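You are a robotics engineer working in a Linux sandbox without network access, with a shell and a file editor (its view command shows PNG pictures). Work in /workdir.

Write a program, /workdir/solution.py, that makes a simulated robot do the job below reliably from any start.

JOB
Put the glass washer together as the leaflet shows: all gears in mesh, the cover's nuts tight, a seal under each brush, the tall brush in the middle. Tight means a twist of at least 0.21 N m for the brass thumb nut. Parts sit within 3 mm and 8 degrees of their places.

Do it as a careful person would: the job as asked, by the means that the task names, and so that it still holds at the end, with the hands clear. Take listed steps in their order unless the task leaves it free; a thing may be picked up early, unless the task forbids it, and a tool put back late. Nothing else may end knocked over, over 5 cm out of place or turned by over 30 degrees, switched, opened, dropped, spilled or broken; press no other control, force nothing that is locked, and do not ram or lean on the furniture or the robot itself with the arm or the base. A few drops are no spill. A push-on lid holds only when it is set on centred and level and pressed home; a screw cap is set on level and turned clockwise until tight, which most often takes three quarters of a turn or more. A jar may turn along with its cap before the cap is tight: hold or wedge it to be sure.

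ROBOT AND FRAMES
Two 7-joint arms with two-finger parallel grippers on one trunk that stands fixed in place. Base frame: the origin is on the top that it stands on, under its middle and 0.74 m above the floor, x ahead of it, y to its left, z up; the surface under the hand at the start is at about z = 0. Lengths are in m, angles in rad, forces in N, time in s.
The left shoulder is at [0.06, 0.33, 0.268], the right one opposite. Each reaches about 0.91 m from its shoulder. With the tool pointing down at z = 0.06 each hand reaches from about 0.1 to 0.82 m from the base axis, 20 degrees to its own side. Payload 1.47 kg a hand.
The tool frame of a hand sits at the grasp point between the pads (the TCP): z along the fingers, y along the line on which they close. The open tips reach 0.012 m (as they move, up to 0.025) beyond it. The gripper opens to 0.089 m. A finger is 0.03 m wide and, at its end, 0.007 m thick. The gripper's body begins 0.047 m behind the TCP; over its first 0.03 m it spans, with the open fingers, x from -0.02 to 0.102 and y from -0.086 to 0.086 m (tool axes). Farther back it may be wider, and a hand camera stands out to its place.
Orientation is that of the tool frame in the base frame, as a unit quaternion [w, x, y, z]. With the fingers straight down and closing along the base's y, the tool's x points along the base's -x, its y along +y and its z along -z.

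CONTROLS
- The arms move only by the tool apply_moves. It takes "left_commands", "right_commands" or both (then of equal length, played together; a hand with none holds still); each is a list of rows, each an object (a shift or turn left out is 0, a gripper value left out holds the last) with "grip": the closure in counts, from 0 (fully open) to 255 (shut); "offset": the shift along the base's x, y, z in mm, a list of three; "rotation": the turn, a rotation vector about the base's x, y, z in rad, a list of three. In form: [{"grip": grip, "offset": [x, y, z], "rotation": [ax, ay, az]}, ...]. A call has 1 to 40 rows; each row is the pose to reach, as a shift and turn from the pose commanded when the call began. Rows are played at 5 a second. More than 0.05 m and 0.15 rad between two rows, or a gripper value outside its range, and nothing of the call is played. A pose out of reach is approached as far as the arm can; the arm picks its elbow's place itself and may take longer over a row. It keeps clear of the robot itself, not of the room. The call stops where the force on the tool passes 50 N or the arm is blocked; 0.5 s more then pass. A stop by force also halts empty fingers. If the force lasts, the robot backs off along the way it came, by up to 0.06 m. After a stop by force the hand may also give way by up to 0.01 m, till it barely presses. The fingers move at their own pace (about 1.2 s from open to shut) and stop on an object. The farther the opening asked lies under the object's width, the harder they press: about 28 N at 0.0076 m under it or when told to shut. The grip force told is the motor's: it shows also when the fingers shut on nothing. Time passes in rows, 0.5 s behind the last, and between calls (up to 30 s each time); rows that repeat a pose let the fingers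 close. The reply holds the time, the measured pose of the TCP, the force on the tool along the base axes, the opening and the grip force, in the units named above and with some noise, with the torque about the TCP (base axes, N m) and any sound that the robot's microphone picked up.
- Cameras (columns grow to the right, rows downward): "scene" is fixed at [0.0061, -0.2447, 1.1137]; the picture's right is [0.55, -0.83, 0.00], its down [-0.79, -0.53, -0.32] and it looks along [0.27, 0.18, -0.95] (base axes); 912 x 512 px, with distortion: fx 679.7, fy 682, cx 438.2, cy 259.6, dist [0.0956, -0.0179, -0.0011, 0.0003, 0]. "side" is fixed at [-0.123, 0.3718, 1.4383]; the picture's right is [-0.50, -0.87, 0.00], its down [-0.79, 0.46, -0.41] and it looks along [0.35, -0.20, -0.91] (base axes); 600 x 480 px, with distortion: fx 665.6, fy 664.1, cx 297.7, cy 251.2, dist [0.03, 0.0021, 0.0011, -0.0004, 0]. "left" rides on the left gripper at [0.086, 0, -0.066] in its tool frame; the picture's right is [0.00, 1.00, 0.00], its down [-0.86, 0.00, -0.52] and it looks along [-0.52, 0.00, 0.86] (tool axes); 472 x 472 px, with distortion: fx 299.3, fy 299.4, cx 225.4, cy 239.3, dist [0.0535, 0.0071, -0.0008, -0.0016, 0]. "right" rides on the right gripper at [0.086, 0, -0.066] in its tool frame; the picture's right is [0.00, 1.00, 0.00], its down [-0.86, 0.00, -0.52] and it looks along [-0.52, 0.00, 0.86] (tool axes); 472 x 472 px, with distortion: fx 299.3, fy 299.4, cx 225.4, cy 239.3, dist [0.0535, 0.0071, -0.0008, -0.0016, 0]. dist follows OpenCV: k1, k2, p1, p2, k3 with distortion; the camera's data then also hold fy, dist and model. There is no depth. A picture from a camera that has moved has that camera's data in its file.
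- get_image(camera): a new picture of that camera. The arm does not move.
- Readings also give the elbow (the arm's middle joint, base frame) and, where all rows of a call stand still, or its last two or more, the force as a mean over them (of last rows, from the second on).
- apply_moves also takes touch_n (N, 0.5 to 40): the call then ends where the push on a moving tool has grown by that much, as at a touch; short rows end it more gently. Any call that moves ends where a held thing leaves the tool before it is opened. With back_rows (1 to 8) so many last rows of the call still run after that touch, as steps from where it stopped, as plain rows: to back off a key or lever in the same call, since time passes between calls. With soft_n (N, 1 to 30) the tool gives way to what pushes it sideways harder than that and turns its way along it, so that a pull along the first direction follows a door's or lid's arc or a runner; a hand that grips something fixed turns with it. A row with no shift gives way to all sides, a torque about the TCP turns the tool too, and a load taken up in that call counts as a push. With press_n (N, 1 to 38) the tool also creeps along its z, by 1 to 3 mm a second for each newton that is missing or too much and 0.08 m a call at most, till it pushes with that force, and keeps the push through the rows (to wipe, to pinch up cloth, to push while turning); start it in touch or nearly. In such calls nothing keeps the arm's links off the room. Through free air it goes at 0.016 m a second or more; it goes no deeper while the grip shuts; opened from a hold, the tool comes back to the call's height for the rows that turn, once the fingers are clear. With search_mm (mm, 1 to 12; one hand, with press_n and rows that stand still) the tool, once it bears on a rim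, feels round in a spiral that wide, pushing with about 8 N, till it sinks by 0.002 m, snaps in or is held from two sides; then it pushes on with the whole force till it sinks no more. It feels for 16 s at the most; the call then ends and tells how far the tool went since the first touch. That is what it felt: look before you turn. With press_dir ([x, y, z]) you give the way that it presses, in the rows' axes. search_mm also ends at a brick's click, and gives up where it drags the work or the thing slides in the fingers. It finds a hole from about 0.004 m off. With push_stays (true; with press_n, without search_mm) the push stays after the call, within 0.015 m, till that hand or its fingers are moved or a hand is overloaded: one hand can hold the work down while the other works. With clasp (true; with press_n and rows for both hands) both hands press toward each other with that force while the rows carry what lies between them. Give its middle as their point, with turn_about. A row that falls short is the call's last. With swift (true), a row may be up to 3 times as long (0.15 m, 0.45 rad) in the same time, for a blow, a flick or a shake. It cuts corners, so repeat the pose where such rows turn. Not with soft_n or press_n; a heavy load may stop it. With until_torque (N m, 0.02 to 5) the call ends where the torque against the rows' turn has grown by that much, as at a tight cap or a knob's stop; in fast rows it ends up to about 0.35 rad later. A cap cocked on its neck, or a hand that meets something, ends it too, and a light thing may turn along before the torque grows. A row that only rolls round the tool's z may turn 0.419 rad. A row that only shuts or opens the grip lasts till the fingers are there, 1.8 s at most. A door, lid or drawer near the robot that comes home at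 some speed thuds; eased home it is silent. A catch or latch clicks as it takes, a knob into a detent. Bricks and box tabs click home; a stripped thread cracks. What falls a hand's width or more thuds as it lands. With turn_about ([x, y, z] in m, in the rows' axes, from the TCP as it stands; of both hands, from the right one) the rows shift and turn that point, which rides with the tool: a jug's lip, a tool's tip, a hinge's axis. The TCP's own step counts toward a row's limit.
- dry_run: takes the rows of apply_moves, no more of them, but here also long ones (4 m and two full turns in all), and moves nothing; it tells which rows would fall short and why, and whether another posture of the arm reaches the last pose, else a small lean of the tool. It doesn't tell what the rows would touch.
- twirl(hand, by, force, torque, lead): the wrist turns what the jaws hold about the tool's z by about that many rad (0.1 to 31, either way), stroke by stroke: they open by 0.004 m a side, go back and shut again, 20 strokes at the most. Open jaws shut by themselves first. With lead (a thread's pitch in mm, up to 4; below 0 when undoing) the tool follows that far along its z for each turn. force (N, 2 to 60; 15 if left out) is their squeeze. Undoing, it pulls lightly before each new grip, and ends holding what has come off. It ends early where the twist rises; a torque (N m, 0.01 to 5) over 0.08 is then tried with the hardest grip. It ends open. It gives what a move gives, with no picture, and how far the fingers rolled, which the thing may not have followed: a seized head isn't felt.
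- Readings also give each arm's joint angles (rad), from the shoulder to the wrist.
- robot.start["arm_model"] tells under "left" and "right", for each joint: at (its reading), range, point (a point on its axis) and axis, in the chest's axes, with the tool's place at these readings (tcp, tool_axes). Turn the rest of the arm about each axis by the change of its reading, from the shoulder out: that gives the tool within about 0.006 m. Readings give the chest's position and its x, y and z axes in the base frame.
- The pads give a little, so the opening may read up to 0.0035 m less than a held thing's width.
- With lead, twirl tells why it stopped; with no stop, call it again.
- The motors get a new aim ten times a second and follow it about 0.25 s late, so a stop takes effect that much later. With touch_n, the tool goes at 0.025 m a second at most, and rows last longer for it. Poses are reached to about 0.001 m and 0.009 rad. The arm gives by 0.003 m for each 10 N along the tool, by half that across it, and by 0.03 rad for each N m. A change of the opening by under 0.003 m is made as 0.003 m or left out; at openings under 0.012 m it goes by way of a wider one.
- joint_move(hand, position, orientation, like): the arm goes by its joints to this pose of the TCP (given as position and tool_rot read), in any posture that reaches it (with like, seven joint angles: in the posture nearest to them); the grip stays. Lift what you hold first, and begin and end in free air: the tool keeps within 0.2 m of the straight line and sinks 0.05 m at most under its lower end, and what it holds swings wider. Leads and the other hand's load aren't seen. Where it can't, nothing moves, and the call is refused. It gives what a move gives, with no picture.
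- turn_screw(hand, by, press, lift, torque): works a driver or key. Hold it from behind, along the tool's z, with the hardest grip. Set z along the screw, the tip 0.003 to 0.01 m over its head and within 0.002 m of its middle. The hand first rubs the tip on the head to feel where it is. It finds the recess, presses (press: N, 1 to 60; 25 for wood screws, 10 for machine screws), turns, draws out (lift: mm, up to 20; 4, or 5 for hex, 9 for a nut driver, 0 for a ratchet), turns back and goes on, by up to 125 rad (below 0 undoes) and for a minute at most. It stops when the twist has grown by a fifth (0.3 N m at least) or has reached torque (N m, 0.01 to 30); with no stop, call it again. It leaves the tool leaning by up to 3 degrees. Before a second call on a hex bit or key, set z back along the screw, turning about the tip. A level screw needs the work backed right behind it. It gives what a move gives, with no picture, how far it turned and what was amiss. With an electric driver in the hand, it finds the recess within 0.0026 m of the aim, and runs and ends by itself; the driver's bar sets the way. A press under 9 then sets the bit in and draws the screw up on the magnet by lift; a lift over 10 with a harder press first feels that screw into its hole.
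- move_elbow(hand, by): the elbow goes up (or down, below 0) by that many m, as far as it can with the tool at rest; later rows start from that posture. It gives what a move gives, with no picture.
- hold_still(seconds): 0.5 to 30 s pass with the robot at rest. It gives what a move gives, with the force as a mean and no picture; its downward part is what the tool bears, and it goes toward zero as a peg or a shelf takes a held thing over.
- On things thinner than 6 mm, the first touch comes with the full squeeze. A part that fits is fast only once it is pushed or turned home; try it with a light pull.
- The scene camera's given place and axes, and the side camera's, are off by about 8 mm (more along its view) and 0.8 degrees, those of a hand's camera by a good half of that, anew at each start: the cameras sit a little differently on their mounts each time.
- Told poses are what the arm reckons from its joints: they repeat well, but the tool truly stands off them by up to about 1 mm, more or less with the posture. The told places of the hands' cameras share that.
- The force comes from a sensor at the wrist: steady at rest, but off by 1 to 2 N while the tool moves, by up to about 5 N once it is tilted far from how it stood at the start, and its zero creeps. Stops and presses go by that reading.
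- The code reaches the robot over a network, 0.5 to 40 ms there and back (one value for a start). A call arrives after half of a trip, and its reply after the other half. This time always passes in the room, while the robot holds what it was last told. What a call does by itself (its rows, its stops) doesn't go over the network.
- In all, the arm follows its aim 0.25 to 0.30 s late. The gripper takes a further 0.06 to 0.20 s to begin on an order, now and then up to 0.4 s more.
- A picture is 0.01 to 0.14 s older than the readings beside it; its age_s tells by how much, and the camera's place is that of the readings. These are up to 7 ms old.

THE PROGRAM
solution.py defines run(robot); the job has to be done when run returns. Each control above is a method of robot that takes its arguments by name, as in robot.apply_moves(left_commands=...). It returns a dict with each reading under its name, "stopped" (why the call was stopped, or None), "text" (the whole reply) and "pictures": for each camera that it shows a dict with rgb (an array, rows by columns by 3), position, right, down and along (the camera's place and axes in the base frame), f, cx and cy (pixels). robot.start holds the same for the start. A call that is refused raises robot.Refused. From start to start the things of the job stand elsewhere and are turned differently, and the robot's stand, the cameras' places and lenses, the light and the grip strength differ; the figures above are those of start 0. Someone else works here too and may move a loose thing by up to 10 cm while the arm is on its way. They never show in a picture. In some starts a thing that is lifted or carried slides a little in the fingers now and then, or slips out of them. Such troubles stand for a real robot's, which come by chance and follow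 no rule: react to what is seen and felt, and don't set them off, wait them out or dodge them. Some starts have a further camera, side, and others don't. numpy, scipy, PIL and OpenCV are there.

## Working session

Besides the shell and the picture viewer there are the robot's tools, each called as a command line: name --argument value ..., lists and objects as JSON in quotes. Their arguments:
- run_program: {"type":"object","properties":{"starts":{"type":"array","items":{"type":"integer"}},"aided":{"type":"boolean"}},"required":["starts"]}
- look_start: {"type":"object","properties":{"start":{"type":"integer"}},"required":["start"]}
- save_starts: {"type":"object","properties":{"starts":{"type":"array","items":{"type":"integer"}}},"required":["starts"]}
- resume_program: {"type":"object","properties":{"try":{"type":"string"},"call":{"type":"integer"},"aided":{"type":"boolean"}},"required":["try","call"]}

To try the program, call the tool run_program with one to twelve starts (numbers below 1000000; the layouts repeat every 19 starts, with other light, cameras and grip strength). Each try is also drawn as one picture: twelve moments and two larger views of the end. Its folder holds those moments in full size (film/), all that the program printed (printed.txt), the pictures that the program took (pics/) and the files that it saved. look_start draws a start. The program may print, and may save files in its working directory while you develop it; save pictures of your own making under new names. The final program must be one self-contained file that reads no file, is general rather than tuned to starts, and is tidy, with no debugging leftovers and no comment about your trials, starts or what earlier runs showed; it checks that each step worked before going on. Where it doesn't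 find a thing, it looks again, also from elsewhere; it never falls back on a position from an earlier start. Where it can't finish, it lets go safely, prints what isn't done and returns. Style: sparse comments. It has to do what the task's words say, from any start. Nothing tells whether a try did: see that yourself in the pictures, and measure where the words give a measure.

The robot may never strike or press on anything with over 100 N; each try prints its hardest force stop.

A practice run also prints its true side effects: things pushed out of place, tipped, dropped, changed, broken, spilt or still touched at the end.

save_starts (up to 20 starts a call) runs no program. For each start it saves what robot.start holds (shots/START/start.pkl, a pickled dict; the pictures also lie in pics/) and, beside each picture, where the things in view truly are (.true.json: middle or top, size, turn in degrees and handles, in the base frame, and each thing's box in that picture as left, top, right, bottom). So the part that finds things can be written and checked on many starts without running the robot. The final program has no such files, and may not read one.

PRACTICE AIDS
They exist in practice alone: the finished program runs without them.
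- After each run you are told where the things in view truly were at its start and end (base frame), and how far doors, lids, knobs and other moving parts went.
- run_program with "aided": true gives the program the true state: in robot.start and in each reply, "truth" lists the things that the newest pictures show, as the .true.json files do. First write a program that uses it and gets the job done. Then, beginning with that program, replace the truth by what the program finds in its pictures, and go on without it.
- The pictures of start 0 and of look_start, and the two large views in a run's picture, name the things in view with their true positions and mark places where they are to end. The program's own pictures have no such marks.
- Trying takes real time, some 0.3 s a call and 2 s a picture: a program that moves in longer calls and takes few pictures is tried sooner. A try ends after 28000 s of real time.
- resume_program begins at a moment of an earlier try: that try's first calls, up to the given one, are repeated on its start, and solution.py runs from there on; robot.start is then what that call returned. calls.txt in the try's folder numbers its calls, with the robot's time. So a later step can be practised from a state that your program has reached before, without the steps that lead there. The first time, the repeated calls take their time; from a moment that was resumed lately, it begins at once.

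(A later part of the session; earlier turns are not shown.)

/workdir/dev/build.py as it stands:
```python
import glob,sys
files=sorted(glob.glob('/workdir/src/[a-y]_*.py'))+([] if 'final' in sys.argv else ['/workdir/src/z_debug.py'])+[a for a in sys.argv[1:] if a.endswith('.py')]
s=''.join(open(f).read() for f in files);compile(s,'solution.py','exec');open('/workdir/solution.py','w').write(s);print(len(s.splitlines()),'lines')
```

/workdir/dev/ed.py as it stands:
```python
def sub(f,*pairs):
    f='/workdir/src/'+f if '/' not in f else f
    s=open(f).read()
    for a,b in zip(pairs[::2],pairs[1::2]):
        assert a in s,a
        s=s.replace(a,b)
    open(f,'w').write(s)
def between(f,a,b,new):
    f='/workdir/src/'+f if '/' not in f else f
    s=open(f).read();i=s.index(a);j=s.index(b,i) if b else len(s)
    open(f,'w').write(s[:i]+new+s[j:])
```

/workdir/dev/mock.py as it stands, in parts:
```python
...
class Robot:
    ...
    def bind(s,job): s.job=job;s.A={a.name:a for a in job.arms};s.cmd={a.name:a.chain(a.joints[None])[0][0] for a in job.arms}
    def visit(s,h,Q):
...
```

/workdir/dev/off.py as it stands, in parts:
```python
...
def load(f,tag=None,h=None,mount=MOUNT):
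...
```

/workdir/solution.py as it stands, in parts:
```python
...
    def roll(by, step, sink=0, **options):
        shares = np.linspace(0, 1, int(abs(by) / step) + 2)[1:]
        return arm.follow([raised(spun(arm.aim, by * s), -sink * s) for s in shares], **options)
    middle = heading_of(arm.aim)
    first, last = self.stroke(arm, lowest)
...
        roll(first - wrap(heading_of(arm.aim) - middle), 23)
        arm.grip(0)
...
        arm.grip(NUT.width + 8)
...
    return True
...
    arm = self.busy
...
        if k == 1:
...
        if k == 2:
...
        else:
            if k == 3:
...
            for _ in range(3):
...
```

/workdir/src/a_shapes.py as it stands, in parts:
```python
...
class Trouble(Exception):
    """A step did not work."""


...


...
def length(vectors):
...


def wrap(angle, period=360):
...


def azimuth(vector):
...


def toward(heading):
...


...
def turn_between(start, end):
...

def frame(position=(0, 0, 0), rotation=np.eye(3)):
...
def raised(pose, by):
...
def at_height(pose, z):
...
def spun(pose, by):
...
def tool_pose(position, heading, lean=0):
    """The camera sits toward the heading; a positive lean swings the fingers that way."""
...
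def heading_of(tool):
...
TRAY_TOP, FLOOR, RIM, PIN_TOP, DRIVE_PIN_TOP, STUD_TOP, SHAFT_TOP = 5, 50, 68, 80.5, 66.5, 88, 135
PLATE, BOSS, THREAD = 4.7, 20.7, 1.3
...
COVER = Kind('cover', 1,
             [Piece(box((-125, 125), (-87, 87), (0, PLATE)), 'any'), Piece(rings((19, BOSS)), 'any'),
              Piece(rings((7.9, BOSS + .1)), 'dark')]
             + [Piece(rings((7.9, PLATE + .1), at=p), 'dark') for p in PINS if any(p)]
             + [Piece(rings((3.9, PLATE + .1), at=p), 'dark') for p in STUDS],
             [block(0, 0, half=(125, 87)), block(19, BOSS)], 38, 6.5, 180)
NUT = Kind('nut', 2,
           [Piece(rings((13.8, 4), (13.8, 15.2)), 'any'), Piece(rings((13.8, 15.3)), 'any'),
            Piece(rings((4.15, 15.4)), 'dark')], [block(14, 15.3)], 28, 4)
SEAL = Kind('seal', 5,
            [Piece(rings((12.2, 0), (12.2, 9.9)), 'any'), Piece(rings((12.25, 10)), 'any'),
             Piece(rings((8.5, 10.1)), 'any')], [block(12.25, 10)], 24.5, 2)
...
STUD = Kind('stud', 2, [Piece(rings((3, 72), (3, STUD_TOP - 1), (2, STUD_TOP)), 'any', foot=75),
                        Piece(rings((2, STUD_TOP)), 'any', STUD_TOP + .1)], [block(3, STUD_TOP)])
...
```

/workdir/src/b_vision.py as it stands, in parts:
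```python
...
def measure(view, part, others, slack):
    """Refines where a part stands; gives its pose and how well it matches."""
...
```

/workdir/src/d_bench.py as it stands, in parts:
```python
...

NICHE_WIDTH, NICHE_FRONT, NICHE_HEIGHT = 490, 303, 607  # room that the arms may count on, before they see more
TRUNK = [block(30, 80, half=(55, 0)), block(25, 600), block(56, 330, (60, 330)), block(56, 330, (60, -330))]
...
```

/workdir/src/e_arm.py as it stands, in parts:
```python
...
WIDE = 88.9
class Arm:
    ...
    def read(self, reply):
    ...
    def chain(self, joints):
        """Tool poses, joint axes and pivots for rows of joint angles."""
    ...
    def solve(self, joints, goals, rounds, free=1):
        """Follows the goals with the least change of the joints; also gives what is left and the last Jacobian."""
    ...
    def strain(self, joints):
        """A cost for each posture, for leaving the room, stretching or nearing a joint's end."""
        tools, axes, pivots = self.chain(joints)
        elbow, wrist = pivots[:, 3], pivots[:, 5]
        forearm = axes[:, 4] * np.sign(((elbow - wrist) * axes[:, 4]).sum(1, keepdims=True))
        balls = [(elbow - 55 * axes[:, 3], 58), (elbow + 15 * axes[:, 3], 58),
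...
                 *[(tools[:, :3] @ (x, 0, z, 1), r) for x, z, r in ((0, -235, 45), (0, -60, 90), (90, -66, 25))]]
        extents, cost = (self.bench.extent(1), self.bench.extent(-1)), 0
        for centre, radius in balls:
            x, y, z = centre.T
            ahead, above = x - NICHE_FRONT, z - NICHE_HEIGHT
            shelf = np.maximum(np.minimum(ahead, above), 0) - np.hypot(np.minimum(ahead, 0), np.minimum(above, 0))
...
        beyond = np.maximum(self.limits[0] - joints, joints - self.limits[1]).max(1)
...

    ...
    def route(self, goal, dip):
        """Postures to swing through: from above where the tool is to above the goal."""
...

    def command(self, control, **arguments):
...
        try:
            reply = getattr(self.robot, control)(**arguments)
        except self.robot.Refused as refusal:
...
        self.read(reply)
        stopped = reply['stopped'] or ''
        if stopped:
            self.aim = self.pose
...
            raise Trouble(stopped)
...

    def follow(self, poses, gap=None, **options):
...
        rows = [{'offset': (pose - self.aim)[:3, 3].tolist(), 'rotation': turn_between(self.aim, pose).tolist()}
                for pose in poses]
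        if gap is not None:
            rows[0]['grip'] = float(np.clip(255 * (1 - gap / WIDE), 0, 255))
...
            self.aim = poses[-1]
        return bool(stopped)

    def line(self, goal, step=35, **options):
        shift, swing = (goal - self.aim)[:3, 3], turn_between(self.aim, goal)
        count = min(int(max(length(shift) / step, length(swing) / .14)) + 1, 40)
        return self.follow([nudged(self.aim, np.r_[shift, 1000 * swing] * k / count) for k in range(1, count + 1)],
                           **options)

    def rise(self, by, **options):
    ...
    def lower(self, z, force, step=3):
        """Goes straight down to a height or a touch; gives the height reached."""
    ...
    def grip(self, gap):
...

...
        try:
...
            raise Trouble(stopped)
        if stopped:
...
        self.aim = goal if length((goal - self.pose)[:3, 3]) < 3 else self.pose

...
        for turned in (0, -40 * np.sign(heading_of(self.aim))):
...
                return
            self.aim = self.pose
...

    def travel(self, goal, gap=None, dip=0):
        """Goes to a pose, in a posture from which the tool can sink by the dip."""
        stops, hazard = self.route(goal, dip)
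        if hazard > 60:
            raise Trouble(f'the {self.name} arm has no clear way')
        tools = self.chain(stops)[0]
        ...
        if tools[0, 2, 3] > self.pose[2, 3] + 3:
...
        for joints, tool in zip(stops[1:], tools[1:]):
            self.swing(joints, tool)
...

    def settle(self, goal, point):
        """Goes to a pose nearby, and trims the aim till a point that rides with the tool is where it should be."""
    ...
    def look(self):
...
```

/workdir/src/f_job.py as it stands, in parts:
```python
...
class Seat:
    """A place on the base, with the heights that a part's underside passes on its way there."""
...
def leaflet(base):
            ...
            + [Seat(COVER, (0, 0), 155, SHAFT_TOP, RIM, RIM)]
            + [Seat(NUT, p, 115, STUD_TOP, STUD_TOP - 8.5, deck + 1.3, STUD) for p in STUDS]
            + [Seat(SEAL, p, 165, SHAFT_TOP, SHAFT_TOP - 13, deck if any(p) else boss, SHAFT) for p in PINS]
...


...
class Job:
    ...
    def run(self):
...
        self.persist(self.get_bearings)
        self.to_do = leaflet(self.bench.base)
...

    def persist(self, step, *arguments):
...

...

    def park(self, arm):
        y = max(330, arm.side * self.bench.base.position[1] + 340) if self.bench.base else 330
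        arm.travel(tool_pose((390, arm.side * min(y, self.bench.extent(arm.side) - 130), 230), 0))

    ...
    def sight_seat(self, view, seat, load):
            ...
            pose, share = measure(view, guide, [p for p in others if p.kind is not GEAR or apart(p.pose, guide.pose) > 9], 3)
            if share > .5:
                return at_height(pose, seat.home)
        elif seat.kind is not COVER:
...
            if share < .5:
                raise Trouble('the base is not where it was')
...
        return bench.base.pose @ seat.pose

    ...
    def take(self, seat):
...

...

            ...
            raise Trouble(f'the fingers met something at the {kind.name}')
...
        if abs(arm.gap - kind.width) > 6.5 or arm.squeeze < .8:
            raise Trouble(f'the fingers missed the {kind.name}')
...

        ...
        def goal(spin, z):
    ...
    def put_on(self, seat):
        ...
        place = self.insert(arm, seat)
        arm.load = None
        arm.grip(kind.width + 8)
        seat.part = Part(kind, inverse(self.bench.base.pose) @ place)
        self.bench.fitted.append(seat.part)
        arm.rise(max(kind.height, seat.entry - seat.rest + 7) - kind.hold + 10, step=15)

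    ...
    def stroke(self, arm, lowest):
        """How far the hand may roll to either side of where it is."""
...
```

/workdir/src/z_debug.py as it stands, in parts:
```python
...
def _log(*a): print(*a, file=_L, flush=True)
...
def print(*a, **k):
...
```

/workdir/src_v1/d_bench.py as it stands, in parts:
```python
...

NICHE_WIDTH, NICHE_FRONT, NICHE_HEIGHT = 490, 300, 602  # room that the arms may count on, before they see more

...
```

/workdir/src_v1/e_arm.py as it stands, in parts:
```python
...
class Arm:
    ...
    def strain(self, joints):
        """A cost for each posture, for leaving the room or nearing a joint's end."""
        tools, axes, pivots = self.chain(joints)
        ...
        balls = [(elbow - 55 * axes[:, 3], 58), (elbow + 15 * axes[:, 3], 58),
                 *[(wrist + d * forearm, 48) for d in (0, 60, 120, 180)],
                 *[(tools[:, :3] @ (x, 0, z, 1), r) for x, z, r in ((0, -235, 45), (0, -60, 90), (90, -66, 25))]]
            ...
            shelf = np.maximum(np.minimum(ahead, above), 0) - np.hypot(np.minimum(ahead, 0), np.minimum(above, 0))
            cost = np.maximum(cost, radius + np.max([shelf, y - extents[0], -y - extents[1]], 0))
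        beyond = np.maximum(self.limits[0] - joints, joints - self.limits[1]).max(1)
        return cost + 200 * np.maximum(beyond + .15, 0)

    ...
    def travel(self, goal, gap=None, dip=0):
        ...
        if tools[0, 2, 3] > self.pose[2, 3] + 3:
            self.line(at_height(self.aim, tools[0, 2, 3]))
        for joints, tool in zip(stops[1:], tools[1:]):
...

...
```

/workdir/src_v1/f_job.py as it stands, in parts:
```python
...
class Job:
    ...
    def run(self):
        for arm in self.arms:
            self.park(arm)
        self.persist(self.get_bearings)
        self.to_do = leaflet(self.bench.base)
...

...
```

```bash
cd /workdir; cat > /tmp/e.py <<'E'
exec(open('/workdir/dev/ed.py').read())
sub('d_bench.py',"490, 300, 602","490, 303, 607")
sub('e_arm.py',"*[(wrist + d * forearm, 48) for d in (0, 60, 120, 180)],","*[(wrist + d * forearm, r) for d, r in ((0, 55), (60, 64), (120, 74), (180, 76), (240, 70))],",
"""            cost = np.maximum(cost, radius + np.max([shelf, y - extents[0], -y - extents[1]], 0))
""","""            other_arm = 105 - np.hypot(x - self.shoulder[0], y + self.shoulder[1])
            cost = np.maximum(cost, radius + np.max([shelf, other_arm, y - extents[0], -y - extents[1]], 0))
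""",
"return cost + 200 * np.maximum(beyond + .15, 0)","return cost + 200 * np.maximum(beyond + .15, 0) + 20 * np.maximum(1 - joints[:, 3], 0)",
'''for leaving the room or nearing a joint's end''','''for leaving the room, stretching or nearing a joint's end''')
between('e_arm.py',"    def command(","    def line(",'''    def command(self, control, **arguments):
        """Runs a control; tells why it stopped early, if it did."""
        try:
            reply = getattr(self.robot, control)(**arguments)
        except self.robot.Refused as refusal:
            raise Refusal(f'the {self.name} arm refused a move: {refusal}') from None
        self.read(reply)
        stopped = reply['stopped'] or ''
        if stopped:
            self.aim = self.pose
        if 'blocked' in stopped or 'its limit' in stopped:
            raise Trouble(stopped)
        if self.load and self.gap < self.load.kind.width - 7:
            raise Trouble(f'the {self.load.kind.name} slipped out of the hand')
        return stopped

    def follow(self, poses, gap=None, **options):
        """Plays poses as rows; tells whether they ended at a touch."""
        rows = [{'offset': (pose - self.aim)[:3, 3].tolist(), 'rotation': turn_between(self.aim, pose).tolist()}
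                for pose in poses]
        if gap is not None:
            rows[0]['grip'] = float(np.clip(255 * (1 - gap / WIDE), 0, 255))
        stopped = self.command('apply_moves', **{f'{self.name}_commands': rows}, **options)
        if 'left the tool' in stopped:  # also told when a light hold merely eases
            nearest = np.argmin([length((pose - self.pose)[:3, 3]) + 50 * length(turn_between(self.pose, pose))
                                 for pose in poses])
            return self.follow(poses[nearest:], gap, **options)
        if not stopped:
            self.aim = poses[-1]
        return bool(stopped)

''')
between('e_arm.py',"    def swing(","    def travel(",'''    def swing(self, joints, goal, splits=2):
        try:
            stopped = self.command('joint_move', hand=self.name, position=(goal[:3, 3] / 1000).tolist(),
                                   orientation=np.roll(Rotation.from_matrix(goal[:3, :3]).as_quat(), 1).tolist(),
                                   like=joints.tolist())
        except Refusal as refusal:
            stopped = str(refusal)
        if stopped and not splits:
            raise Trouble(stopped)
        if stopped:
            halfway = (self.joints + joints) / 2
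            self.swing(halfway, self.chain(halfway[None])[0][0], splits - 1)
            self.swing(joints, goal, splits - 1)
        self.aim = goal if length((goal - self.pose)[:3, 3]) < 3 else self.pose

    def climb(self, z):
        """Goes straight up, turning the camera away from the other arm if that is in the way."""
        for turned in (0, -40 * self.side * np.sign(-self.side * heading_of(self.aim))):
            self.line(spun(at_height(self.aim, z), turned))
            if self.pose[2, 3] > z - 6:
                return
            self.aim = self.pose
        raise Trouble(f'the {self.name} hand cannot rise')

''')
sub('e_arm.py',"-40 * self.side * np.sign(-self.side * heading_of(self.aim))","-40 * np.sign(heading_of(self.aim))",
"self.line(at_height(self.aim, tools[0, 2, 3]))","self.climb(tools[0, 2, 3])")
sub('a_shapes.py','''    """A step did not work."""
''','''    """A step did not work."""


class Refusal(Trouble):
    """The robot would not begin a move."""
''')
sub('f_job.py',"""        for arm in self.arms:
            self.persist(self.park, arm)
""","""        for step, arm in product((self.duck, self.park), self.arms):
            self.persist(step, arm)
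""","""    def park(self, arm):
""","""    def duck(self, arm):
        arm.line(frame(np.clip(arm.aim[:3, 3], (330, -370, 215), (430, 370, 215)), arm.aim[:3, :3]), 20)

    def park(self, arm):
""","""            if share > .6:
                return at_height(pose, seat.home)
        elif seat.kind is not COVER:
            pose, share = measure(view, bench.base, others, 5)
            if share < .5:
                raise Trouble('the base is not where it was')
            bench.base.pose = pose
""","""            if share > .5:
                return at_height(pose, seat.home)
        elif seat.kind is not COVER:
            pose, share = measure(view, bench.base, others, 1.5)
            if share < .5:
                raise Trouble('the base is not where it was')
            return pose @ seat.pose
""","Seat(NUT, p, 115, STUD_TOP, STUD_TOP - 9, deck, STUD)","Seat(NUT, p, 115, STUD_TOP, STUD_TOP - 8.5, deck + 1.3, STUD)",
"""        arm.grip(kind.width + 8)
        arm.load = None
""","""        arm.load = None
        arm.grip(kind.width + 8)
""","arm.grip(22 if kind is SEAL else 0)","arm.grip(20 if kind is SEAL else 0)","abs(arm.gap - kind.width) > 4 or","abs(arm.gap - kind.width) > 6.5 or")
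E
python /tmp/e.py; cat > dev/exp1.py <<'E'

_leaflet = leaflet
def leaflet(base):
    L = _leaflet(base); return L[1:7] + L[8:]
def _screw(self, arm, lowest):
    def roll(by, step, sink=0, **options):
        shares = np.linspace(0, 1, int(abs(by) / step) + 2)[1:]
        return arm.follow([raised(spun(arm.aim, by * s), -sink * s) for s in shares], **options)
    middle = heading_of(arm.aim)
    first, last = self.stroke(arm, lowest)
    for _ in range(14):
        roll(first - wrap(heading_of(arm.aim) - middle), 23)
        arm.grip(0)
        if roll(last - first, 20, min(THREAD * (first - last) / 360, arm.aim[2, 3] - lowest), until_torque=.15): break
        arm.grip(NUT.width + 8)
    for step, tq in ((2, .24), (2, .28), (2, .33), (8, .28), (8, .33), (8, .4), (20, .4)):
        arm.grip(NUT.width + 8); roll(first - wrap(heading_of(arm.aim) - middle), 23); z = arm.twist; arm.grip(0); m = arm.twist
        r = roll(-40 - step, step, until_torque=tq)
        _log(f'  NUTEXP step {step} tq {tq} stop {r} zero {z} start {m} end {arm.twist} g {arm.squeeze}')
    arm.grip(NUT.width + 8); roll(- wrap(heading_of(arm.aim) - middle), 23)
    for tq in (.25, .32):
        r = arm.robot.twirl(hand=arm.name, by=1.0, force=20, torque=tq, lead=1.3); arm.read(r); arm.aim = arm.pose
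        _log('  TWIRL', tq, r['stopped'], r['text'][-400:].replace('\n', ' | '))
    return True
Job.screw_down = _screw
_K = [None]
def _push(self, seat):
    arm = self.busy
    _K[0] = (int(arm.mount[0, 3] * 1000) if _K[0] is None else _K[0] + 1) % 5
    home = raised(self.bench.base.pose @ seat.part.pose, 35); hz = home[2, 3]
    for k in [_K[0]] + [(_K[0] + d) % 5 for d in range(1, 5)]:
        p = home[:3, 3] + (2 * toward(azimuth(arm.shoulder - home[:3, 3])) if k == 4 else 0)
        arm.settle(at_height(tool_pose(p, heading_of(arm.aim)), 171), (0, 0, 20)); zs = []
        if k == 1:
            arm.grip(6); zs.append(arm.lower(150, 20, 3)); arm.rise(5)
        arm.grip({2: 16, 3: 16.5}.get(k, 15.2))
        if k == 2:
            zs.append(arm.lower(hz - 5, 4, 4))
            for f in (15, 25):
                arm.follow([arm.aim] * 14, press_n=f, press_dir=[0, 0, -1]); arm.aim = arm.pose; zs.append(arm.pose[2, 3])
                if zs[-1] < hz + 1.5: break
        else:
            if k == 3:
                for z in range(163, 140, -3):
                    arm.line(at_height(arm.aim, z), 1.5); zs.append(-arm.force[2])
                    if arm.force[2] > 30: break
            for _ in range(3):
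                zs.append(arm.lower(hz - 14, 25 if k == 3 else 33, 4))
                if zs[-1] < hz + 1.5: break
        ok = zs[-1] < hz + 1.5
        _log(f'  SEALEXP k {k} first {k == _K[0]} ok {ok} home {hz:.1f} rel {wrap(heading_of(arm.aim) - azimuth(home[:3, 3] - arm.shoulder)):.0f} gap {arm.gap:.1f}', np.array(zs).round(1))
        if not ok: arm.look()
        arm.line(at_height(arm.aim, 175), 20)
        if ok: break
Job.push_home = _push
E
python dev/build.py dev/exp1.py; export OMP_NUM_THREADS=1 OPENBLAS_NUM_THREADS=1; sed -i 's/if s.n>2:/if s.n>2 and len(Q)>1:/' dev/mock.py; cd dev; (python mock.py 0 1 2 3 4 5 6 7 8 9 > /tmp/m1.txt 2>&1 &  python mock.py 10 11 12 13 14 15 16 17 18 > /tmp/m2.txt 2>&1; wait); cat /tmp/m1.txt /tmp/m2.txt | sed -E 's/ r(NU|SE)[^ ]*//g; s/array//g; s/ +/ /g'
```

```text
1429 lines
0 22s [501. 580.] 663 610 (90, 'r', '-', ([ 430., -304., 215.]), ([ 1.2, -0.6, -1. , 2.4, -0.5, 1.2, -2.6])) st130..-130 st130..-130
1 23s [628. 620.] 649 603 (130, 'r', '-', ([ 376., -269., 215.]), ([ 1.2, -0.8, -0.9, 2.5, -0.6, 1.3, -2.4])) !18v st130..-130 st130..-130
2 21s [490. 597.] 622 603 (107, 'r', '-', ([ 394., -243., 215.]), ([ 1.3, -0.7, -0.9, 2.4, -0.6, 1.2, -2.4])) !16v st130..-130 st130..-130
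3 21s [512. 514.] 746 503 (24, 'r', '-', ([ 430., -172., 219.]), ([ 1.4, -0.4, -0.9, 2.3, -0.3, 1.1, -2.4])) st130..-130 st130..-130 !17 rTA(528,-266)h30/40:14
4 22s [490. 542.] 593 663 (0, 'l', 'short brush', ([187., 397., 125.]), ([-0.2, -0.9, -0.3, 3. , -0.2, 1.3, 0.2])) st130..-130 st130..-130
5 20s [501. 602.] 530 702 (2, 'r', 'tall brush', ([278., -71., 252.]), ([ 0.9, -1. , 0. , 3. , -0.1, 0.4, 0.2])) st130..-130 st130..-130 rTA(510,-452)h0/40:11
6 21s [635. 490.] 783 490 (145, 'l', '-', ([330., 245., 230.]), ([ 1.4, -1.1, -0.8, 2.6, -0.7, 1.5, -2.2])) !19v st130..-130 st130..-130
7 24s [490. 619.] 691 557 (129, 'r', '-', ([ 430., -331., 215.]), ([ 1.3, -0.8, -1.1, 2.4, -0.7, 1.3, -2.6])) !18v !27v st130..-130 st130..0
8 21s [490. 551.] 643 613 (61, 'r', '-', ([ 345., -187., 215.]), ([ 1. , -0.6, -0.5, 2.5, -0.3, 1.1, -2.4])) st130..-130 st130..-130
9 23s [564. 498.] 734 495 (3, 'r', 'tall brush', ([333., -34., 371.]), ([ 0.6, -0.6, 0.1, 2.4, 0.2, 0.9, -0.3])) st130..-130 st0..-130
10 22s [538. 544.] 686 551 (24, 'r', '-', ([ 420., -196., 215.]), ([ 1.1, -0.4, -0.7, 2.4, -0.3, 1.1, -2.6])) st130..-130 st130..-130
11 23s [490. 606.] 690 599 (116, 'r', '-', ([ 430., -365., 215.]), ([ 1.1, -0.7, -1. , 2.4, -0.6, 1.3, -2.7])) !16v st130..-130 st130..-130
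12 21s [530. 520.] 731 505 (40, 'l', '-', ([330., 211., 215.]), ([ 0.9, -0.7, -0.4, 2.6, -0.3, 1.2, -2.5])) st130..-130 st130..-130
13 21s [576. 502.] 751 507 (83, 'l', '-', ([390., 248., 215.]), ([ 1.3, -0.7, -0.9, 2.5, -0.6, 1.2, -2.4])) st130..-130 st130..-130
14 21s [593. 488.] 793 490 (103, 'l', '-', ([390., 249., 233.]), ([ 1.4, -0.8, -0.9, 2.4, -0.6, 1.4, -2.3])) st130..-130 st130..-130
15 22s [513. 606.] 640 601 (116, 'r', '-', ([ 386., -254., 250.]), ([ 1.3, -0.8, -0.8, 2.4, -0.5, 1.4, -2.4])) !16v st130..-130 st110..-130
16 21s [497. 611.] 534 706 (121, 'r', '-', ([ 330., -266., 216.]), ([ 1. , -0.9, -0.6, 2.6, -0.5, 1.3, -2.4])) !17v st130..-130 st130..-130
17 20s [490. 629.] 638 606 (139, 'r', '-', ([ 370., -279., 215.]), ([ 1.2, -0.9, -0.9, 2.5, -0.6, 1.3, -2.4])) !19v st130..-130 st130..-130
18 22s [490. 497.] 790 503 (2, 'r', 'gear', ([373., 102., 259.]), ([ 0.9, 0.2, 0. , 1.7, 0. , 1.2, -0.1])) st130..-130 st130..-130
```

```bash
cd /workdir; cat > /tmp/e.py <<'E'
exec(open('/workdir/dev/ed.py').read())
between('f_job.py',"    def duck(","    def park(",'''    def duck(self, arm):
        """Takes the hand down from under the shelf, and the elbow in."""
        goal = frame(np.clip(arm.aim[:3, 3], (330, -370, 215), (430, 370, 215)), arm.aim[:3, :3])
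        free = np.arange(7) != 2
        arm.swing(arm.solve(arm.joints[None] * np.where(free, 1, .5), goal[None], 12, free)[0][0], goal)

''')
E
python /tmp/e.py; cat > /tmp/t2.py <<'E'
exec(open('/workdir/dev/mock.py').read().split('def layout')[0])
for n in range(19):
    r=Robot(n);job=Job(r);r.bind(job);o=''
    for a in job.arms:
        r.n=5;r.ext=np.zeros(3);r.visit(a.name,np.array([a.joints]*2));e0=r.ext.max();job.duck(a);q=a.joints[6];h=a.route(tool_pose((390,a.side*330,230),0),0)[1];job.park(a);o+=f' {e0:.0f}>{r.ext.max():.0f} q7 {q:.1f} h{h:.0f} |'
    print(n,o)
print(a.limits)
E
cd dev; python /tmp/t2.py 2>&1 || PYTHONPATH=. python /tmp/t2.py; cd ..; python dev/build.py dev/exp1.py
```

```text
Traceback (most recent call last):
  File "/tmp/t2.py", line 1, in <module>
    exec(open('/workdir/dev/mock.py').read().split('def layout')[0])
    ~~~~^^^^^^^^^^^^^^^^^^^^^^^^^^^^^^^^^^^^^^^^^^^^^^^^^^^^^^^^^^^^
  File "<string>", line 2, in <module>
ModuleNotFoundError: No module named 'off'
1432 linesTraceback (most recent call last):
  File "/tmp/t2.py", line 1, in <module>
    exec(open('/workdir/dev/mock.py').read().split('def layout')[0])
    ~~~~^^^^^^^^^^^^^^^^^^^^^^^^^^^^^^^^^^^^^^^^^^^^^^^^^^^^^^^^^^^^
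  File "<string>", line 2, in <module>
  File "/workdir/dev/off.py", line 3, in <module>
    for f in sorted(glob.glob('/workdir/src/[a-y]_*.py')): exec(compile(open(f).read(),f,'exec'))
                                                           ~~~~^^^^^^^^^^^^^^^^^^^^^^^^^^^^^^^^^^
  File "/workdir/src/a_shapes.py", line 5, in <module>
    import cv2
ModuleNotFoundError: No module named 'cv2'
```

```bash
cd /workdir; echo $PYTHONPATH; sed -i '1i import sys;sys.path.insert(0,"/workdir/dev")' /tmp/t2.py; python /tmp/t2.py; python dev/build.py dev/exp1.py
```

```text
0  423>423 q7 -2.5 h6 | 562>562 q7 -2.9 h6 |
1  426>426 q7 -2.5 h6 | 612>612 q7 -2.8 h8 |
2  374>407 q7 -2.6 h6 | 597>597 q7 -2.7 h8 |
3  545>545 q7 -2.6 h6 | 522>522 q7 -2.6 h6 |
4  364>412 q7 -2.3 h6 | 326>443 q7 2.9 h6 |
5  390>416 q7 -2.2 h6 | 367>443 q7 2.9 h6 |
6  622>622 q7 -2.7 h6 | 429>454 q7 -2.6 h6 |
7  440>440 q7 -2.4 h6 | 585>587 q7 -2.8 h10 |
8  454>454 q7 -2.4 h6 | 552>552 q7 -2.6 h8 |
9  507>507 q7 -2.5 h6 | 458>459 q7 -2.4 h6 |
10  427>427 q7 -2.5 h6 | 523>523 q7 -2.7 h6 |
11  385>412 q7 -2.6 h6 | 588>588 q7 -3.1 h7 |
12  530>530 q7 -2.6 h6 | 528>528 q7 -2.6 h6 |
13  570>570 q7 -2.7 h6 | 448>459 q7 -2.5 h6 |
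14  590>590 q7 -2.7 h6 | 470>470 q7 -2.4 h6 |
15  405>417 q7 -2.5 h6 | 600>600 q7 -2.7 h8 |
16  409>418 q7 -2.3 h6 | 612>612 q7 -2.8 h8 |
17  361>409 q7 -2.5 h6 | 620>620 q7 -2.8 h9 |
18  490>490 q7 -2.6 h6 | 497>497 q7 -2.4 h6 |
[[-3.05 -2.02 -3.05 -0.05 -3.05 -1.66 -3.05]
 [ 3.05  2.06  3.05  3.16  3.05  3.11  3.05]]
1432 lines
```

```bash
cd /workdir; cat > /tmp/e.py <<'E'
exec(open('/workdir/dev/ed.py').read())
sub('f_job.py',"""        goal = frame(np.clip(arm.aim[:3, 3], (330, -370, 215), (430, 370, 215)), arm.aim[:3, :3])
""","""        goal = spun(arm.aim, 10 * arm.joints[6])
        goal[:3, 3] = np.clip(goal[:3, 3], (330, -370, 215), (430, 370, 215))
""")
E
python /tmp/e.py; python /tmp/t2.py | sed -n '5,8p;12p'; python dev/build.py dev/exp1.py
```

```text
4  364>412 q7 -2.8 h6 | 326>443 q7 2.4 h6 |
5  390>416 q7 -2.6 h6 | 367>443 q7 2.5 h6 |
6  622>622 q7 -3.0 h7 | 429>454 q7 -2.1 h6 |
7  440>440 q7 -2.8 h6 | 585>587 q7 -2.4 h10 |
11  385>412 q7 -3.0 h6 | 588>588 q7 -2.6 h6 |
1433 lines
```

run_program --starts '[39,42,43,44,45,52,53]'

```text
start 39: the program ran to its end; ended at 756 s after 515 calls; force stops 7, the hardest at 58 N; side effects: none; picture: runs/013_start39/film.png
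truly, at the start (base frame, m): glass washer base middle [0.307, 0.024, 0.044], turned 163.0 degrees; gear cover middle [0.418, 0.332, 0.016], turned -89.0 degrees; orange drive pinion middle [0.337, -0.367, 0.013], turned -84.0 degrees; white brush gear middle [0.228, -0.192, 0.048], turned -84.0 degrees; shaft seal middle [0.386, -0.158, 0.01], turned -84.0 degrees; short brush middle [0.256, 0.42, 0.06], turned -89.0 degrees; white brush gear middle [0.238, -0.284, 0.048], turned -84.0 degrees; shaft seal middle [0.392, -0.213, 0.01], turned -84.0 degrees; short brush middle [0.258, 0.328, 0.06], turned -89.0 degrees; white brush gear middle [0.165, -0.435, 0.043], turned -6.0 degrees; shaft seal middle [0.397, -0.268, 0.01], turned -84.0 degrees; short brush middle [0.261, 0.236, 0.06], turned -89.0 degrees; white brush gear middle [0.318, -0.182, 0.048], turned -84.0 degrees; shaft seal middle [0.403, -0.322, 0.01], turned -84.0 degrees; short brush middle [0.457, -0.161, 0.06], turned -84.0 degrees; white brush gear middle [0.328, -0.275, 0.048], turned -84.0 degrees
truly, at the end (base frame, m): glass washer base middle [0.307, 0.024, 0.044], turned 163.0 degrees; gear cover middle [0.307, 0.024, 0.079], turned 163.0 degrees; orange drive pinion middle [0.337, -0.367, 0.013], turned -84.0 degrees; white brush gear middle [0.358, 0.051, 0.093], turned -9.0 degrees; shaft seal middle [0.386, -0.158, 0.01], turned -84.0 degrees; short brush middle [0.256, 0.42, 0.06], turned -89.0 degrees; white brush gear middle [0.307, 0.025, 0.093], turned -75.0 degrees; shaft seal middle [0.392, -0.213, 0.01], turned -84.0 degrees; short brush middle [0.258, 0.328, 0.06], turned -89.0 degrees; white brush gear middle [0.256, -0.003, 0.093], turned 89.0 degrees; shaft seal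 middle [0.397, -0.268, 0.01], turned -84.0 degrees; short brush middle [0.261, 0.236, 0.06], turned -89.0 degrees; white brush gear middle [0.28, 0.076, 0.093], turned -8.0 degrees; shaft seal middle [0.256, -0.001, 0.133], turned -4.0 degrees; short brush middle [0.457, -0.161, 0.06], turned -84.0 degrees; white brush gear middle [0.334, -0.027, 0.093], turned -8.0 degrees
Setback: stopped in row 3 (right hand): the force on the tool passed its limit at 55 N (the readings are from after the stop); the commanded pose is now the measured one
Setback: stopped in row 4 (right hand): the force on the tool passed its limit at 56 N (the readings are from after the stop); the commanded pose is now the measured one
Setback: stopped in row 4 (right hand): the force on the tool passed its limit at 53 N (the readings are from after the stop); the commanded pose is now the measured one
Setback: stopped in row 4 (right hand): the force on the tool passed its limit at 55 N (the readings are from after the stop); the commanded pose is now the measured one
Setback: stopped in row 4 (right hand): the force on the tool passed its limit at 57 N (the readings are from after the stop); the commanded pose is now the measured one
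Setback: stopped in row 4 (right hand): the force on the tool passed its limit at 58 N (the readings are from after the stop); the commanded pose is now the measured one
Setback: stopped in row 4 (right hand): the force on the tool passed its limit at 56 N (the readings are from after the stop); the commanded pose is now the measured one
Not done: seal, seal, seal, seal, seal, short brush, short brush, short brush, short brush, tall brush
sim 756 s, real 2900 s, cpu 35 s

start 42: the program ran to its end; ended at 902 s after 586 calls; force stops 3, the hardest at 61 N; side effects: none; picture: runs/013_start42/film.png
truly, at the start (base frame, m): glass washer base middle [0.308, 0.003, 0.044], turned -178.0 degrees; gear cover middle [0.364, 0.276, 0.016], turned -89.0 degrees; orange drive pinion middle [0.267, -0.439, 0.013], turned -91.0 degrees; white brush gear middle [0.179, -0.251, 0.048], turned -91.0 degrees; shaft seal middle [0.34, -0.236, 0.01], turned -91.0 degrees; short brush middle [0.186, 0.397, 0.06], turned 175.0 degrees; white brush gear middle [0.178, -0.344, 0.048], turned -91.0 degrees; shaft seal middle [0.339, -0.291, 0.01], turned -91.0 degrees; short brush middle [0.204, 0.273, 0.06], turned -89.0 degrees; white brush gear middle [0.168, -0.446, 0.048], turned -23.0 degrees; shaft seal middle [0.338, -0.346, 0.01], turned -91.0 degrees; short brush middle [0.206, 0.181, 0.06], turned -89.0 degrees; white brush gear middle [0.269, -0.253, 0.048], turned -91.0 degrees; shaft seal middle [0.338, -0.401, 0.01], turned -91.0 degrees; short brush middle [0.409, -0.247, 0.06], turned -91.0 degrees; white brush gear middle [0.268, -0.346, 0.048], turned -91.0 degrees
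truly, at the end (base frame, m): glass washer base middle [0.308, 0.003, 0.044], turned -178.0 degrees; gear cover middle [0.309, 0.002, 0.079], turned -178.0 degrees; orange drive pinion middle [0.267, -0.439, 0.013], turned -91.0 degrees; shaft seal middle [0.348, 0.045, 0.078], turned 148.0 degrees; short brush middle [0.348, 0.046, 0.138], turned 27.0 degrees; short brush middle [0.265, 0.043, 0.138], turned -117.0 degrees; shaft seal middle [0.308, 0.003, 0.094], turned -30.0 degrees; short brush middle [0.35, -0.036, 0.138], turned -116.0 degrees; white brush gear middle [0.348, 0.045, 0.093], turned 0.0 degrees; short brush middle [0.268, -0.04, 0.138], turned -29.0 degrees; white brush gear middle [0.308, 0.002, 0.093], turned -42.0 degrees; tall brush middle [0.308, 0.002, 0.174], turned -59.0 degrees; brass thumb nut middle [0.205, -0.001, 0.081], turned -100.0 degrees; brass thumb nut middle [0.408, -0.375, 0.013], turned -91.0 degrees; washer gear tray middle [0.293, -0.346, 0.015], turned -91.0 degrees; washer cover tray middle [0.304, 0.275, 0.015], turned -89.0 degrees
Setback: stopped in row 4 (right hand): the force on the tool passed its limit at 61 N (the readings are from after the stop); the commanded pose is now the measured one
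Setback: stopped in row 5 (right hand): the force on the tool passed its limit at 50 N (the readings are from after the stop); the commanded pose is now the measured one
Setback: stopped in row 4 (right hand): the force on the tool passed its limit at 58 N (the readings are from after the stop); the commanded pose is now the measured one
sim 902 s, real 2631 s, cpu 43 s

start 43: the program ran to its end; ended at 982 s after 685 calls; force stops 3, the hardest at 61 N; side effects: none; picture: runs/013_start43/film.png
truly, at the start (base frame, m): glass washer base middle [0.28, -0.069, 0.044], turned 15.0 degrees; gear cover middle [0.419, 0.213, 0.016], turned -89.0 degrees; orange drive pinion middle [0.371, -0.462, 0.013], turned -83.0 degrees; white brush gear middle [0.259, -0.288, 0.048], turned -83.0 degrees; shaft seal middle [0.416, -0.253, 0.01], turned -83.0 degrees; short brush middle [0.12, 0.211, 0.055], turned 5.0 degrees; white brush gear middle [0.27, -0.381, 0.048], turned -83.0 degrees; shaft seal middle [0.423, -0.307, 0.01], turned -83.0 degrees; short brush middle [0.259, 0.211, 0.06], turned -89.0 degrees; white brush gear middle [0.156, -0.517, 0.043], turned -168.0 degrees; shaft seal middle [0.429, -0.362, 0.01], turned -83.0 degrees; short brush middle [0.26, 0.119, 0.06], turned -89.0 degrees; white brush gear middle [0.349, -0.278, 0.048], turned -83.0 degrees; shaft seal middle [0.436, -0.416, 0.01], turned -83.0 degrees; short brush middle [0.487, -0.254, 0.06], turned -83.0 degrees; white brush gear middle [0.36, -0.37, 0.048], turned -83.0 degrees
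truly, at the end (base frame, m): glass washer base middle [0.281, -0.069, 0.044], turned 15.0 degrees; gear cover middle [0.28, -0.07, 0.079], turned -165.0 degrees; orange drive pinion middle [0.371, -0.462, 0.013], turned -83.0 degrees; white brush gear middle [0.251, -0.119, 0.093], turned -46.0 degrees; shaft seal middle [0.252, -0.118, 0.078], turned -4.0 degrees; short brush middle [0.31, -0.018, 0.138], turned -40.0 degrees; white brush gear middle [0.28, -0.069, 0.093], turned -1.0 degrees; shaft seal middle [0.281, -0.068, 0.094], turned -30.0 degrees; short brush middle [0.231, -0.039, 0.138], turned -134.0 degrees; white brush gear middle [0.31, -0.018, 0.093], turned -108.0 degrees; shaft seal middle [0.31, -0.018, 0.078], turned -40.0 degrees; short brush middle [0.33, -0.097, 0.138], turned -74.0 degrees; white brush gear middle [0.331, -0.098, 0.093], turned -41.0 degrees; shaft seal middle [0.231, -0.039, 0.078], turned 22.0 degrees; short brush middle [0.251, -0.119, 0.138], turned -35.0 degrees; white brush gear middle [0.23, -0.04, 0.093], turned -48.0 degrees
Setback: the seal does not go on
Setback: stopped in row 3 (right hand): the force on the tool passed its limit at 61 N (the readings are from after the stop); the commanded pose is now the measured one
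Setback: stopped in row 3 (right hand): the force on the tool passed its limit at 59 N (the readings are from after the stop); the commanded pose is now the measured one
Setback: the seal is not in the hand as it should be
Setback: stopped in row 4 (right hand): the force on the tool passed its limit at 58 N (the readings are from after the stop); the commanded pose is now the measured one
Setback: the short brush slipped out of the hand
sim 982 s, real 2768 s, cpu 51 s

start 44: the program ran to its end; ended at 1167 s after 757 calls; force stops 3, the hardest at 57 N; side effects: none; picture: runs/013_start44/film.png
truly, at the start (base frame, m): glass washer base middle [0.292, 0.15, 0.044], turned -88.0 degrees; gear cover middle [0.391, 0.464, 0.016], turned -88.0 degrees; orange drive pinion middle [0.327, -0.236, 0.013], turned -90.0 degrees; white brush gear middle [0.237, -0.05, 0.048], turned -90.0 degrees; shaft seal middle [0.396, -0.032, 0.01], turned -90.0 degrees; short brush middle [0.212, 0.587, 0.06], turned -5.0 degrees; white brush gear middle [0.237, -0.143, 0.048], turned -90.0 degrees; shaft seal middle [0.397, -0.087, 0.01], turned -90.0 degrees; short brush middle [0.231, 0.459, 0.06], turned -88.0 degrees; white brush gear middle [0.237, -0.236, 0.048], turned -90.0 degrees; shaft seal middle [0.397, -0.142, 0.01], turned -90.0 degrees; short brush middle [0.234, 0.368, 0.06], turned -88.0 degrees; white brush gear middle [0.327, -0.05, 0.048], turned -90.0 degrees; shaft seal middle [0.397, -0.197, 0.01], turned -90.0 degrees; short brush middle [0.466, -0.042, 0.06], turned -90.0 degrees; white brush gear middle [0.327, -0.143, 0.048], turned -90.0 degrees
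truly, at the end (base frame, m): glass washer base middle [0.292, 0.15, 0.044], turned -88.0 degrees; gear cover middle [0.293, 0.149, 0.079], turned -88.0 degrees; orange drive pinion middle [0.327, -0.236, 0.013], turned -90.0 degrees; white brush gear middle [0.25, 0.189, 0.093], turned -88.0 degrees; shaft seal middle [0.25, 0.19, 0.078], turned -172.0 degrees; short brush middle [0.331, 0.193, 0.138], turned -92.0 degrees; white brush gear middle [0.293, 0.15, 0.093], turned -14.0 degrees; shaft seal middle [0.332, 0.193, 0.078], turned -83.0 degrees; short brush middle [0.249, 0.189, 0.138], turned -116.0 degrees; white brush gear middle [0.335, 0.111, 0.093], turned -56.0 degrees; shaft seal middle [0.293, 0.15, 0.094], turned -45.0 degrees; short brush middle [0.335, 0.111, 0.138], turned 61.0 degrees; white brush gear middle [0.253, 0.107, 0.093], turned -83.0 degrees; shaft seal middle [0.335, 0.11, 0.078], turned -25.0 degrees; short brush middle [0.253, 0.107, 0.138], turned -28.0 degrees; white brush gear middle [0.331, 0.193, 0.093], turned -56.0 degrees
Setback: the gear is not where it was seen
Setback: stopped in row 4 (right hand): the force on the tool passed its limit at 56 N (the readings are from after the stop); the commanded pose is now the measured one
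Setback: the fingers missed the seal
Setback: the fingers missed the seal
Setback: stopped in row 4 (right hand): the force on the tool passed its limit at 57 N (the readings are from after the stop); the commanded pose is now the measured one
Setback: stopped in row 3 (right hand): the force on the tool passed its limit at 50 N (the readings are from after the stop); the commanded pose is now the measured one
Setback: the short brush is not in the hand as it should be
Setback: the short brush is not in the hand as it should be
Setback: the tall brush does not go on
sim 1167 s, real 3294 s, cpu 61 s

start 45: the program ran to its end; ended at 862 s after 559 calls; force stops 0; side effects: none; picture: runs/013_start45/film.png
truly, at the start (base frame, m): glass washer base middle [0.389, 0.051, 0.044], turned 0.0 degrees; gear cover middle [0.399, 0.37, 0.016], turned -87.0 degrees; orange drive pinion middle [0.378, -0.329, 0.013], turned -87.0 degrees; white brush gear middle [0.279, -0.148, 0.048], turned -87.0 degrees; shaft seal middle [0.438, -0.123, 0.01], turned -87.0 degrees; white brush gear middle [0.284, -0.241, 0.048], turned -87.0 degrees; shaft seal middle [0.441, -0.178, 0.01], turned -87.0 degrees; short brush middle [0.239, 0.362, 0.06], turned -87.0 degrees; white brush gear middle [0.172, -0.398, 0.043], turned 70.0 degrees; shaft seal middle [0.444, -0.233, 0.01], turned -87.0 degrees; short brush middle [0.244, 0.27, 0.06], turned -87.0 degrees; white brush gear middle [0.369, -0.143, 0.048], turned -87.0 degrees; shaft seal middle [0.446, -0.288, 0.01], turned -87.0 degrees; short brush middle [0.509, -0.13, 0.06], turned -87.0 degrees; white brush gear middle [0.374, -0.236, 0.048], turned -87.0 degrees; shaft seal middle [0.449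, -0.343, 0.01], turned -87.0 degrees
truly, at the end (base frame, m): glass washer base middle [0.386, 0.048, 0.044], turned 1.0 degrees; gear cover middle [0.387, 0.047, 0.079], turned -179.0 degrees; orange drive pinion middle [0.378, -0.329, 0.013], turned -87.0 degrees; white brush gear middle [0.346, 0.006, 0.093], turned -59.0 degrees; shaft seal middle [0.354, 0.114, 0.078], turned -87.0 degrees; white brush gear middle [0.387, 0.048, 0.093], turned -15.0 degrees; shaft seal middle [0.387, 0.048, 0.094], turned 41.0 degrees; short brush middle [0.239, 0.362, 0.06], turned -87.0 degrees; white brush gear middle [0.426, 0.09, 0.093], turned 62.0 degrees; shaft seal middle [0.427, 0.09, 0.078], turned -29.0 degrees; short brush middle [0.244, 0.27, 0.06], turned -87.0 degrees; white brush gear middle [0.428, 0.008, 0.093], turned -89.0 degrees; shaft seal middle [0.487, -0.349, 0.01], turned 20.0 degrees; short brush middle [0.509, -0.13, 0.06], turned -87.0 degrees; white brush gear middle [0.345, 0.088, 0.093], turned -27.0 degrees; shaft seal middle [0.347, 0.007, 0.078], turned -117.0 degrees
Setback: the fingers missed the seal
Setback: the seal does not go on
Setback: the seal does not go on
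Setback: the seal does not go on
Setback: no seal is within reach
Setback: no seal is within reach
Setback: no seal is within reach
Setback: no seal is within reach
Setback: no seal is within reach
Setback: no seal is within reach
Setback: no seal is within reach
Not done: seal, short brush, short brush, short brush, short brush, tall brush
sim 862 s, real 2432 s, cpu 64 s

start 52: the program ran to its end; ended at 993 s after 672 calls; force stops 3, the hardest at 60 N; side effects: none; picture: runs/013_start52/film.png
truly, at the start (base frame, m): glass washer base middle [0.293, 0.147, 0.044], turned -91.0 degrees; gear cover middle [0.366, 0.478, 0.016], turned -90.0 degrees; orange drive pinion middle [0.28, -0.234, 0.013], turned -90.0 degrees; white brush gear middle [0.19, -0.048, 0.048], turned -90.0 degrees; shaft seal middle [0.35, -0.031, 0.01], turned -90.0 degrees; white brush gear middle [0.19, -0.141, 0.048], turned -90.0 degrees; shaft seal middle [0.35, -0.086, 0.01], turned -90.0 degrees; short brush middle [0.206, 0.478, 0.06], turned -90.0 degrees; white brush gear middle [0.19, -0.234, 0.048], turned -90.0 degrees; shaft seal middle [0.35, -0.141, 0.01], turned -90.0 degrees; short brush middle [0.206, 0.386, 0.06], turned -90.0 degrees; white brush gear middle [0.28, -0.048, 0.048], turned -90.0 degrees; shaft seal middle [0.35, -0.196, 0.01], turned -90.0 degrees; short brush middle [0.42, -0.041, 0.06], turned -90.0 degrees; white brush gear middle [0.28, -0.141, 0.048], turned -90.0 degrees; shaft seal middle [0.35, -0.251, 0.01], turned -90.0 degrees
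truly, at the end (base frame, m): glass washer base middle [0.293, 0.147, 0.044], turned -91.0 degrees; gear cover middle [0.294, 0.147, 0.079], turned -91.0 degrees; orange drive pinion middle [0.28, -0.234, 0.013], turned -90.0 degrees; white brush gear middle [0.253, 0.189, 0.093], turned -92.0 degrees; shaft seal middle [0.253, 0.19, 0.078], turned 33.0 degrees; short brush middle [0.335, 0.188, 0.138], turned 109.0 degrees; white brush gear middle [0.335, 0.187, 0.093], turned -61.0 degrees; shaft seal middle [0.336, 0.188, 0.078], turned -89.0 degrees; short brush middle [0.253, 0.19, 0.138], turned 149.0 degrees; white brush gear middle [0.333, 0.105, 0.093], turned -58.0 degrees; shaft seal middle [0.293, 0.147, 0.094], turned -49.0 degrees; short brush middle [0.251, 0.107, 0.138], turned 178.0 degrees; white brush gear middle [0.251, 0.107, 0.093], turned -87.0 degrees; shaft seal middle [0.334, 0.105, 0.078], turned -24.0 degrees; short brush middle [0.333, 0.105, 0.138], turned -121.0 degrees; white brush gear middle [0.293, 0.147, 0.093], turned -49.0 degrees
Setback: stopped in row 3 (right hand): the force on the tool passed its limit at 55 N (the readings are from after the stop); the commanded pose is now the measured one
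Setback: stopped in row 4 (left hand): the force on the tool passed its limit at 60 N (the readings are from after the stop); the commanded pose is now the measured one
Setback: stopped in row 12 (right hand): the force on the tool passed its limit at 50 N (the readings are from after the stop); the commanded pose is now the measured one
Setback: the short brush is not where it was seen
Setback: the short brush is not where it was seen
sim 993 s, real 2889 s, cpu 49 s

start 53: the program ran to its end; ended at 741 s after 498 calls; force stops 7, the hardest at 60 N; side effects: none; picture: runs/013_start53/film.png
truly, at the start (base frame, m): glass washer base middle [0.233, 0.019, 0.044], turned -176.0 degrees; gear cover middle [0.36, 0.308, 0.016], turned -95.0 degrees; orange drive pinion middle [0.29, -0.371, 0.013], turned -86.0 degrees; white brush gear middle [0.188, -0.191, 0.048], turned -86.0 degrees; shaft seal middle [0.347, -0.164, 0.01], turned -86.0 degrees; short brush middle [0.165, 0.419, 0.06], turned 84.0 degrees; white brush gear middle [0.194, -0.284, 0.048], turned -86.0 degrees; shaft seal middle [0.351, -0.219, 0.01], turned -86.0 degrees; short brush middle [0.201, 0.322, 0.06], turned -95.0 degrees; white brush gear middle [0.138, -0.483, 0.043], turned -62.0 degrees; shaft seal middle [0.354, -0.273, 0.01], turned -86.0 degrees; short brush middle [0.193, 0.23, 0.06], turned -95.0 degrees; white brush gear middle [0.278, -0.185, 0.048], turned -86.0 degrees; shaft seal middle [0.358, -0.328, 0.01], turned -86.0 degrees; short brush middle [0.418, -0.169, 0.06], turned -86.0 degrees; white brush gear middle [0.284, -0.278, 0.048], turned -86.0 degrees
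truly, at the end (base frame, m): glass washer base middle [0.233, 0.019, 0.044], turned -176.0 degrees; gear cover middle [0.234, 0.018, 0.079], turned -176.0 degrees; orange drive pinion middle [0.29, -0.371, 0.013], turned -86.0 degrees; white brush gear middle [0.272, 0.062, 0.093], turned -51.0 degrees; shaft seal middle [0.347, -0.164, 0.01], turned -86.0 degrees; short brush middle [0.165, 0.419, 0.06], turned 84.0 degrees; white brush gear middle [0.233, 0.019, 0.093], turned -51.0 degrees; shaft seal middle [0.351, -0.219, 0.01], turned -86.0 degrees; short brush middle [0.201, 0.322, 0.06], turned -95.0 degrees; white brush gear middle [0.195, -0.025, 0.093], turned -103.0 degrees; shaft seal middle [0.354, -0.273, 0.01], turned -86.0 degrees; short brush middle [0.193, 0.23, 0.06], turned -95.0 degrees; white brush gear middle [0.19, 0.058, 0.093], turned -50.0 degrees; shaft seal middle [0.195, -0.023, 0.133], turned -21.0 degrees; short brush middle [0.418, -0.169, 0.06], turned -86.0 degrees; white brush gear middle [0.277, -0.019, 0.093], turned 13.0 degrees
Setback: stopped in row 3 (right hand): the force on the tool passed its limit at 55 N (the readings are from after the stop); the commanded pose is now the measured one
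Setback: stopped in row 4 (right hand): the force on the tool passed its limit at 58 N (the readings are from after the stop); the commanded pose is now the measured one
Setback: stopped in row 4 (right hand): the force on the tool passed its limit at 60 N (the readings are from after the stop); the commanded pose is now the measured one
Setback: stopped in row 4 (right hand): the force on the tool passed its limit at 58 N (the readings are from after the stop); the commanded pose is now the measured one
Setback: stopped in row 4 (right hand): the force on the tool passed its limit at 56 N (the readings are from after the stop); the commanded pose is now the measured one
Setback: stopped in row 4 (right hand): the force on the tool passed its limit at 58 N (the readings are from after the stop); the commanded pose is now the measured one
Setback: stopped in row 3 (right hand): the force on the tool passed its limit at 56 N (the readings are from after the stop); the commanded pose is now the measured one
Not done: seal, seal, seal, seal, seal, short brush, short brush, short brush, short brush, tall brush
sim 741 s, real 2724 s, cpu 36 s
```

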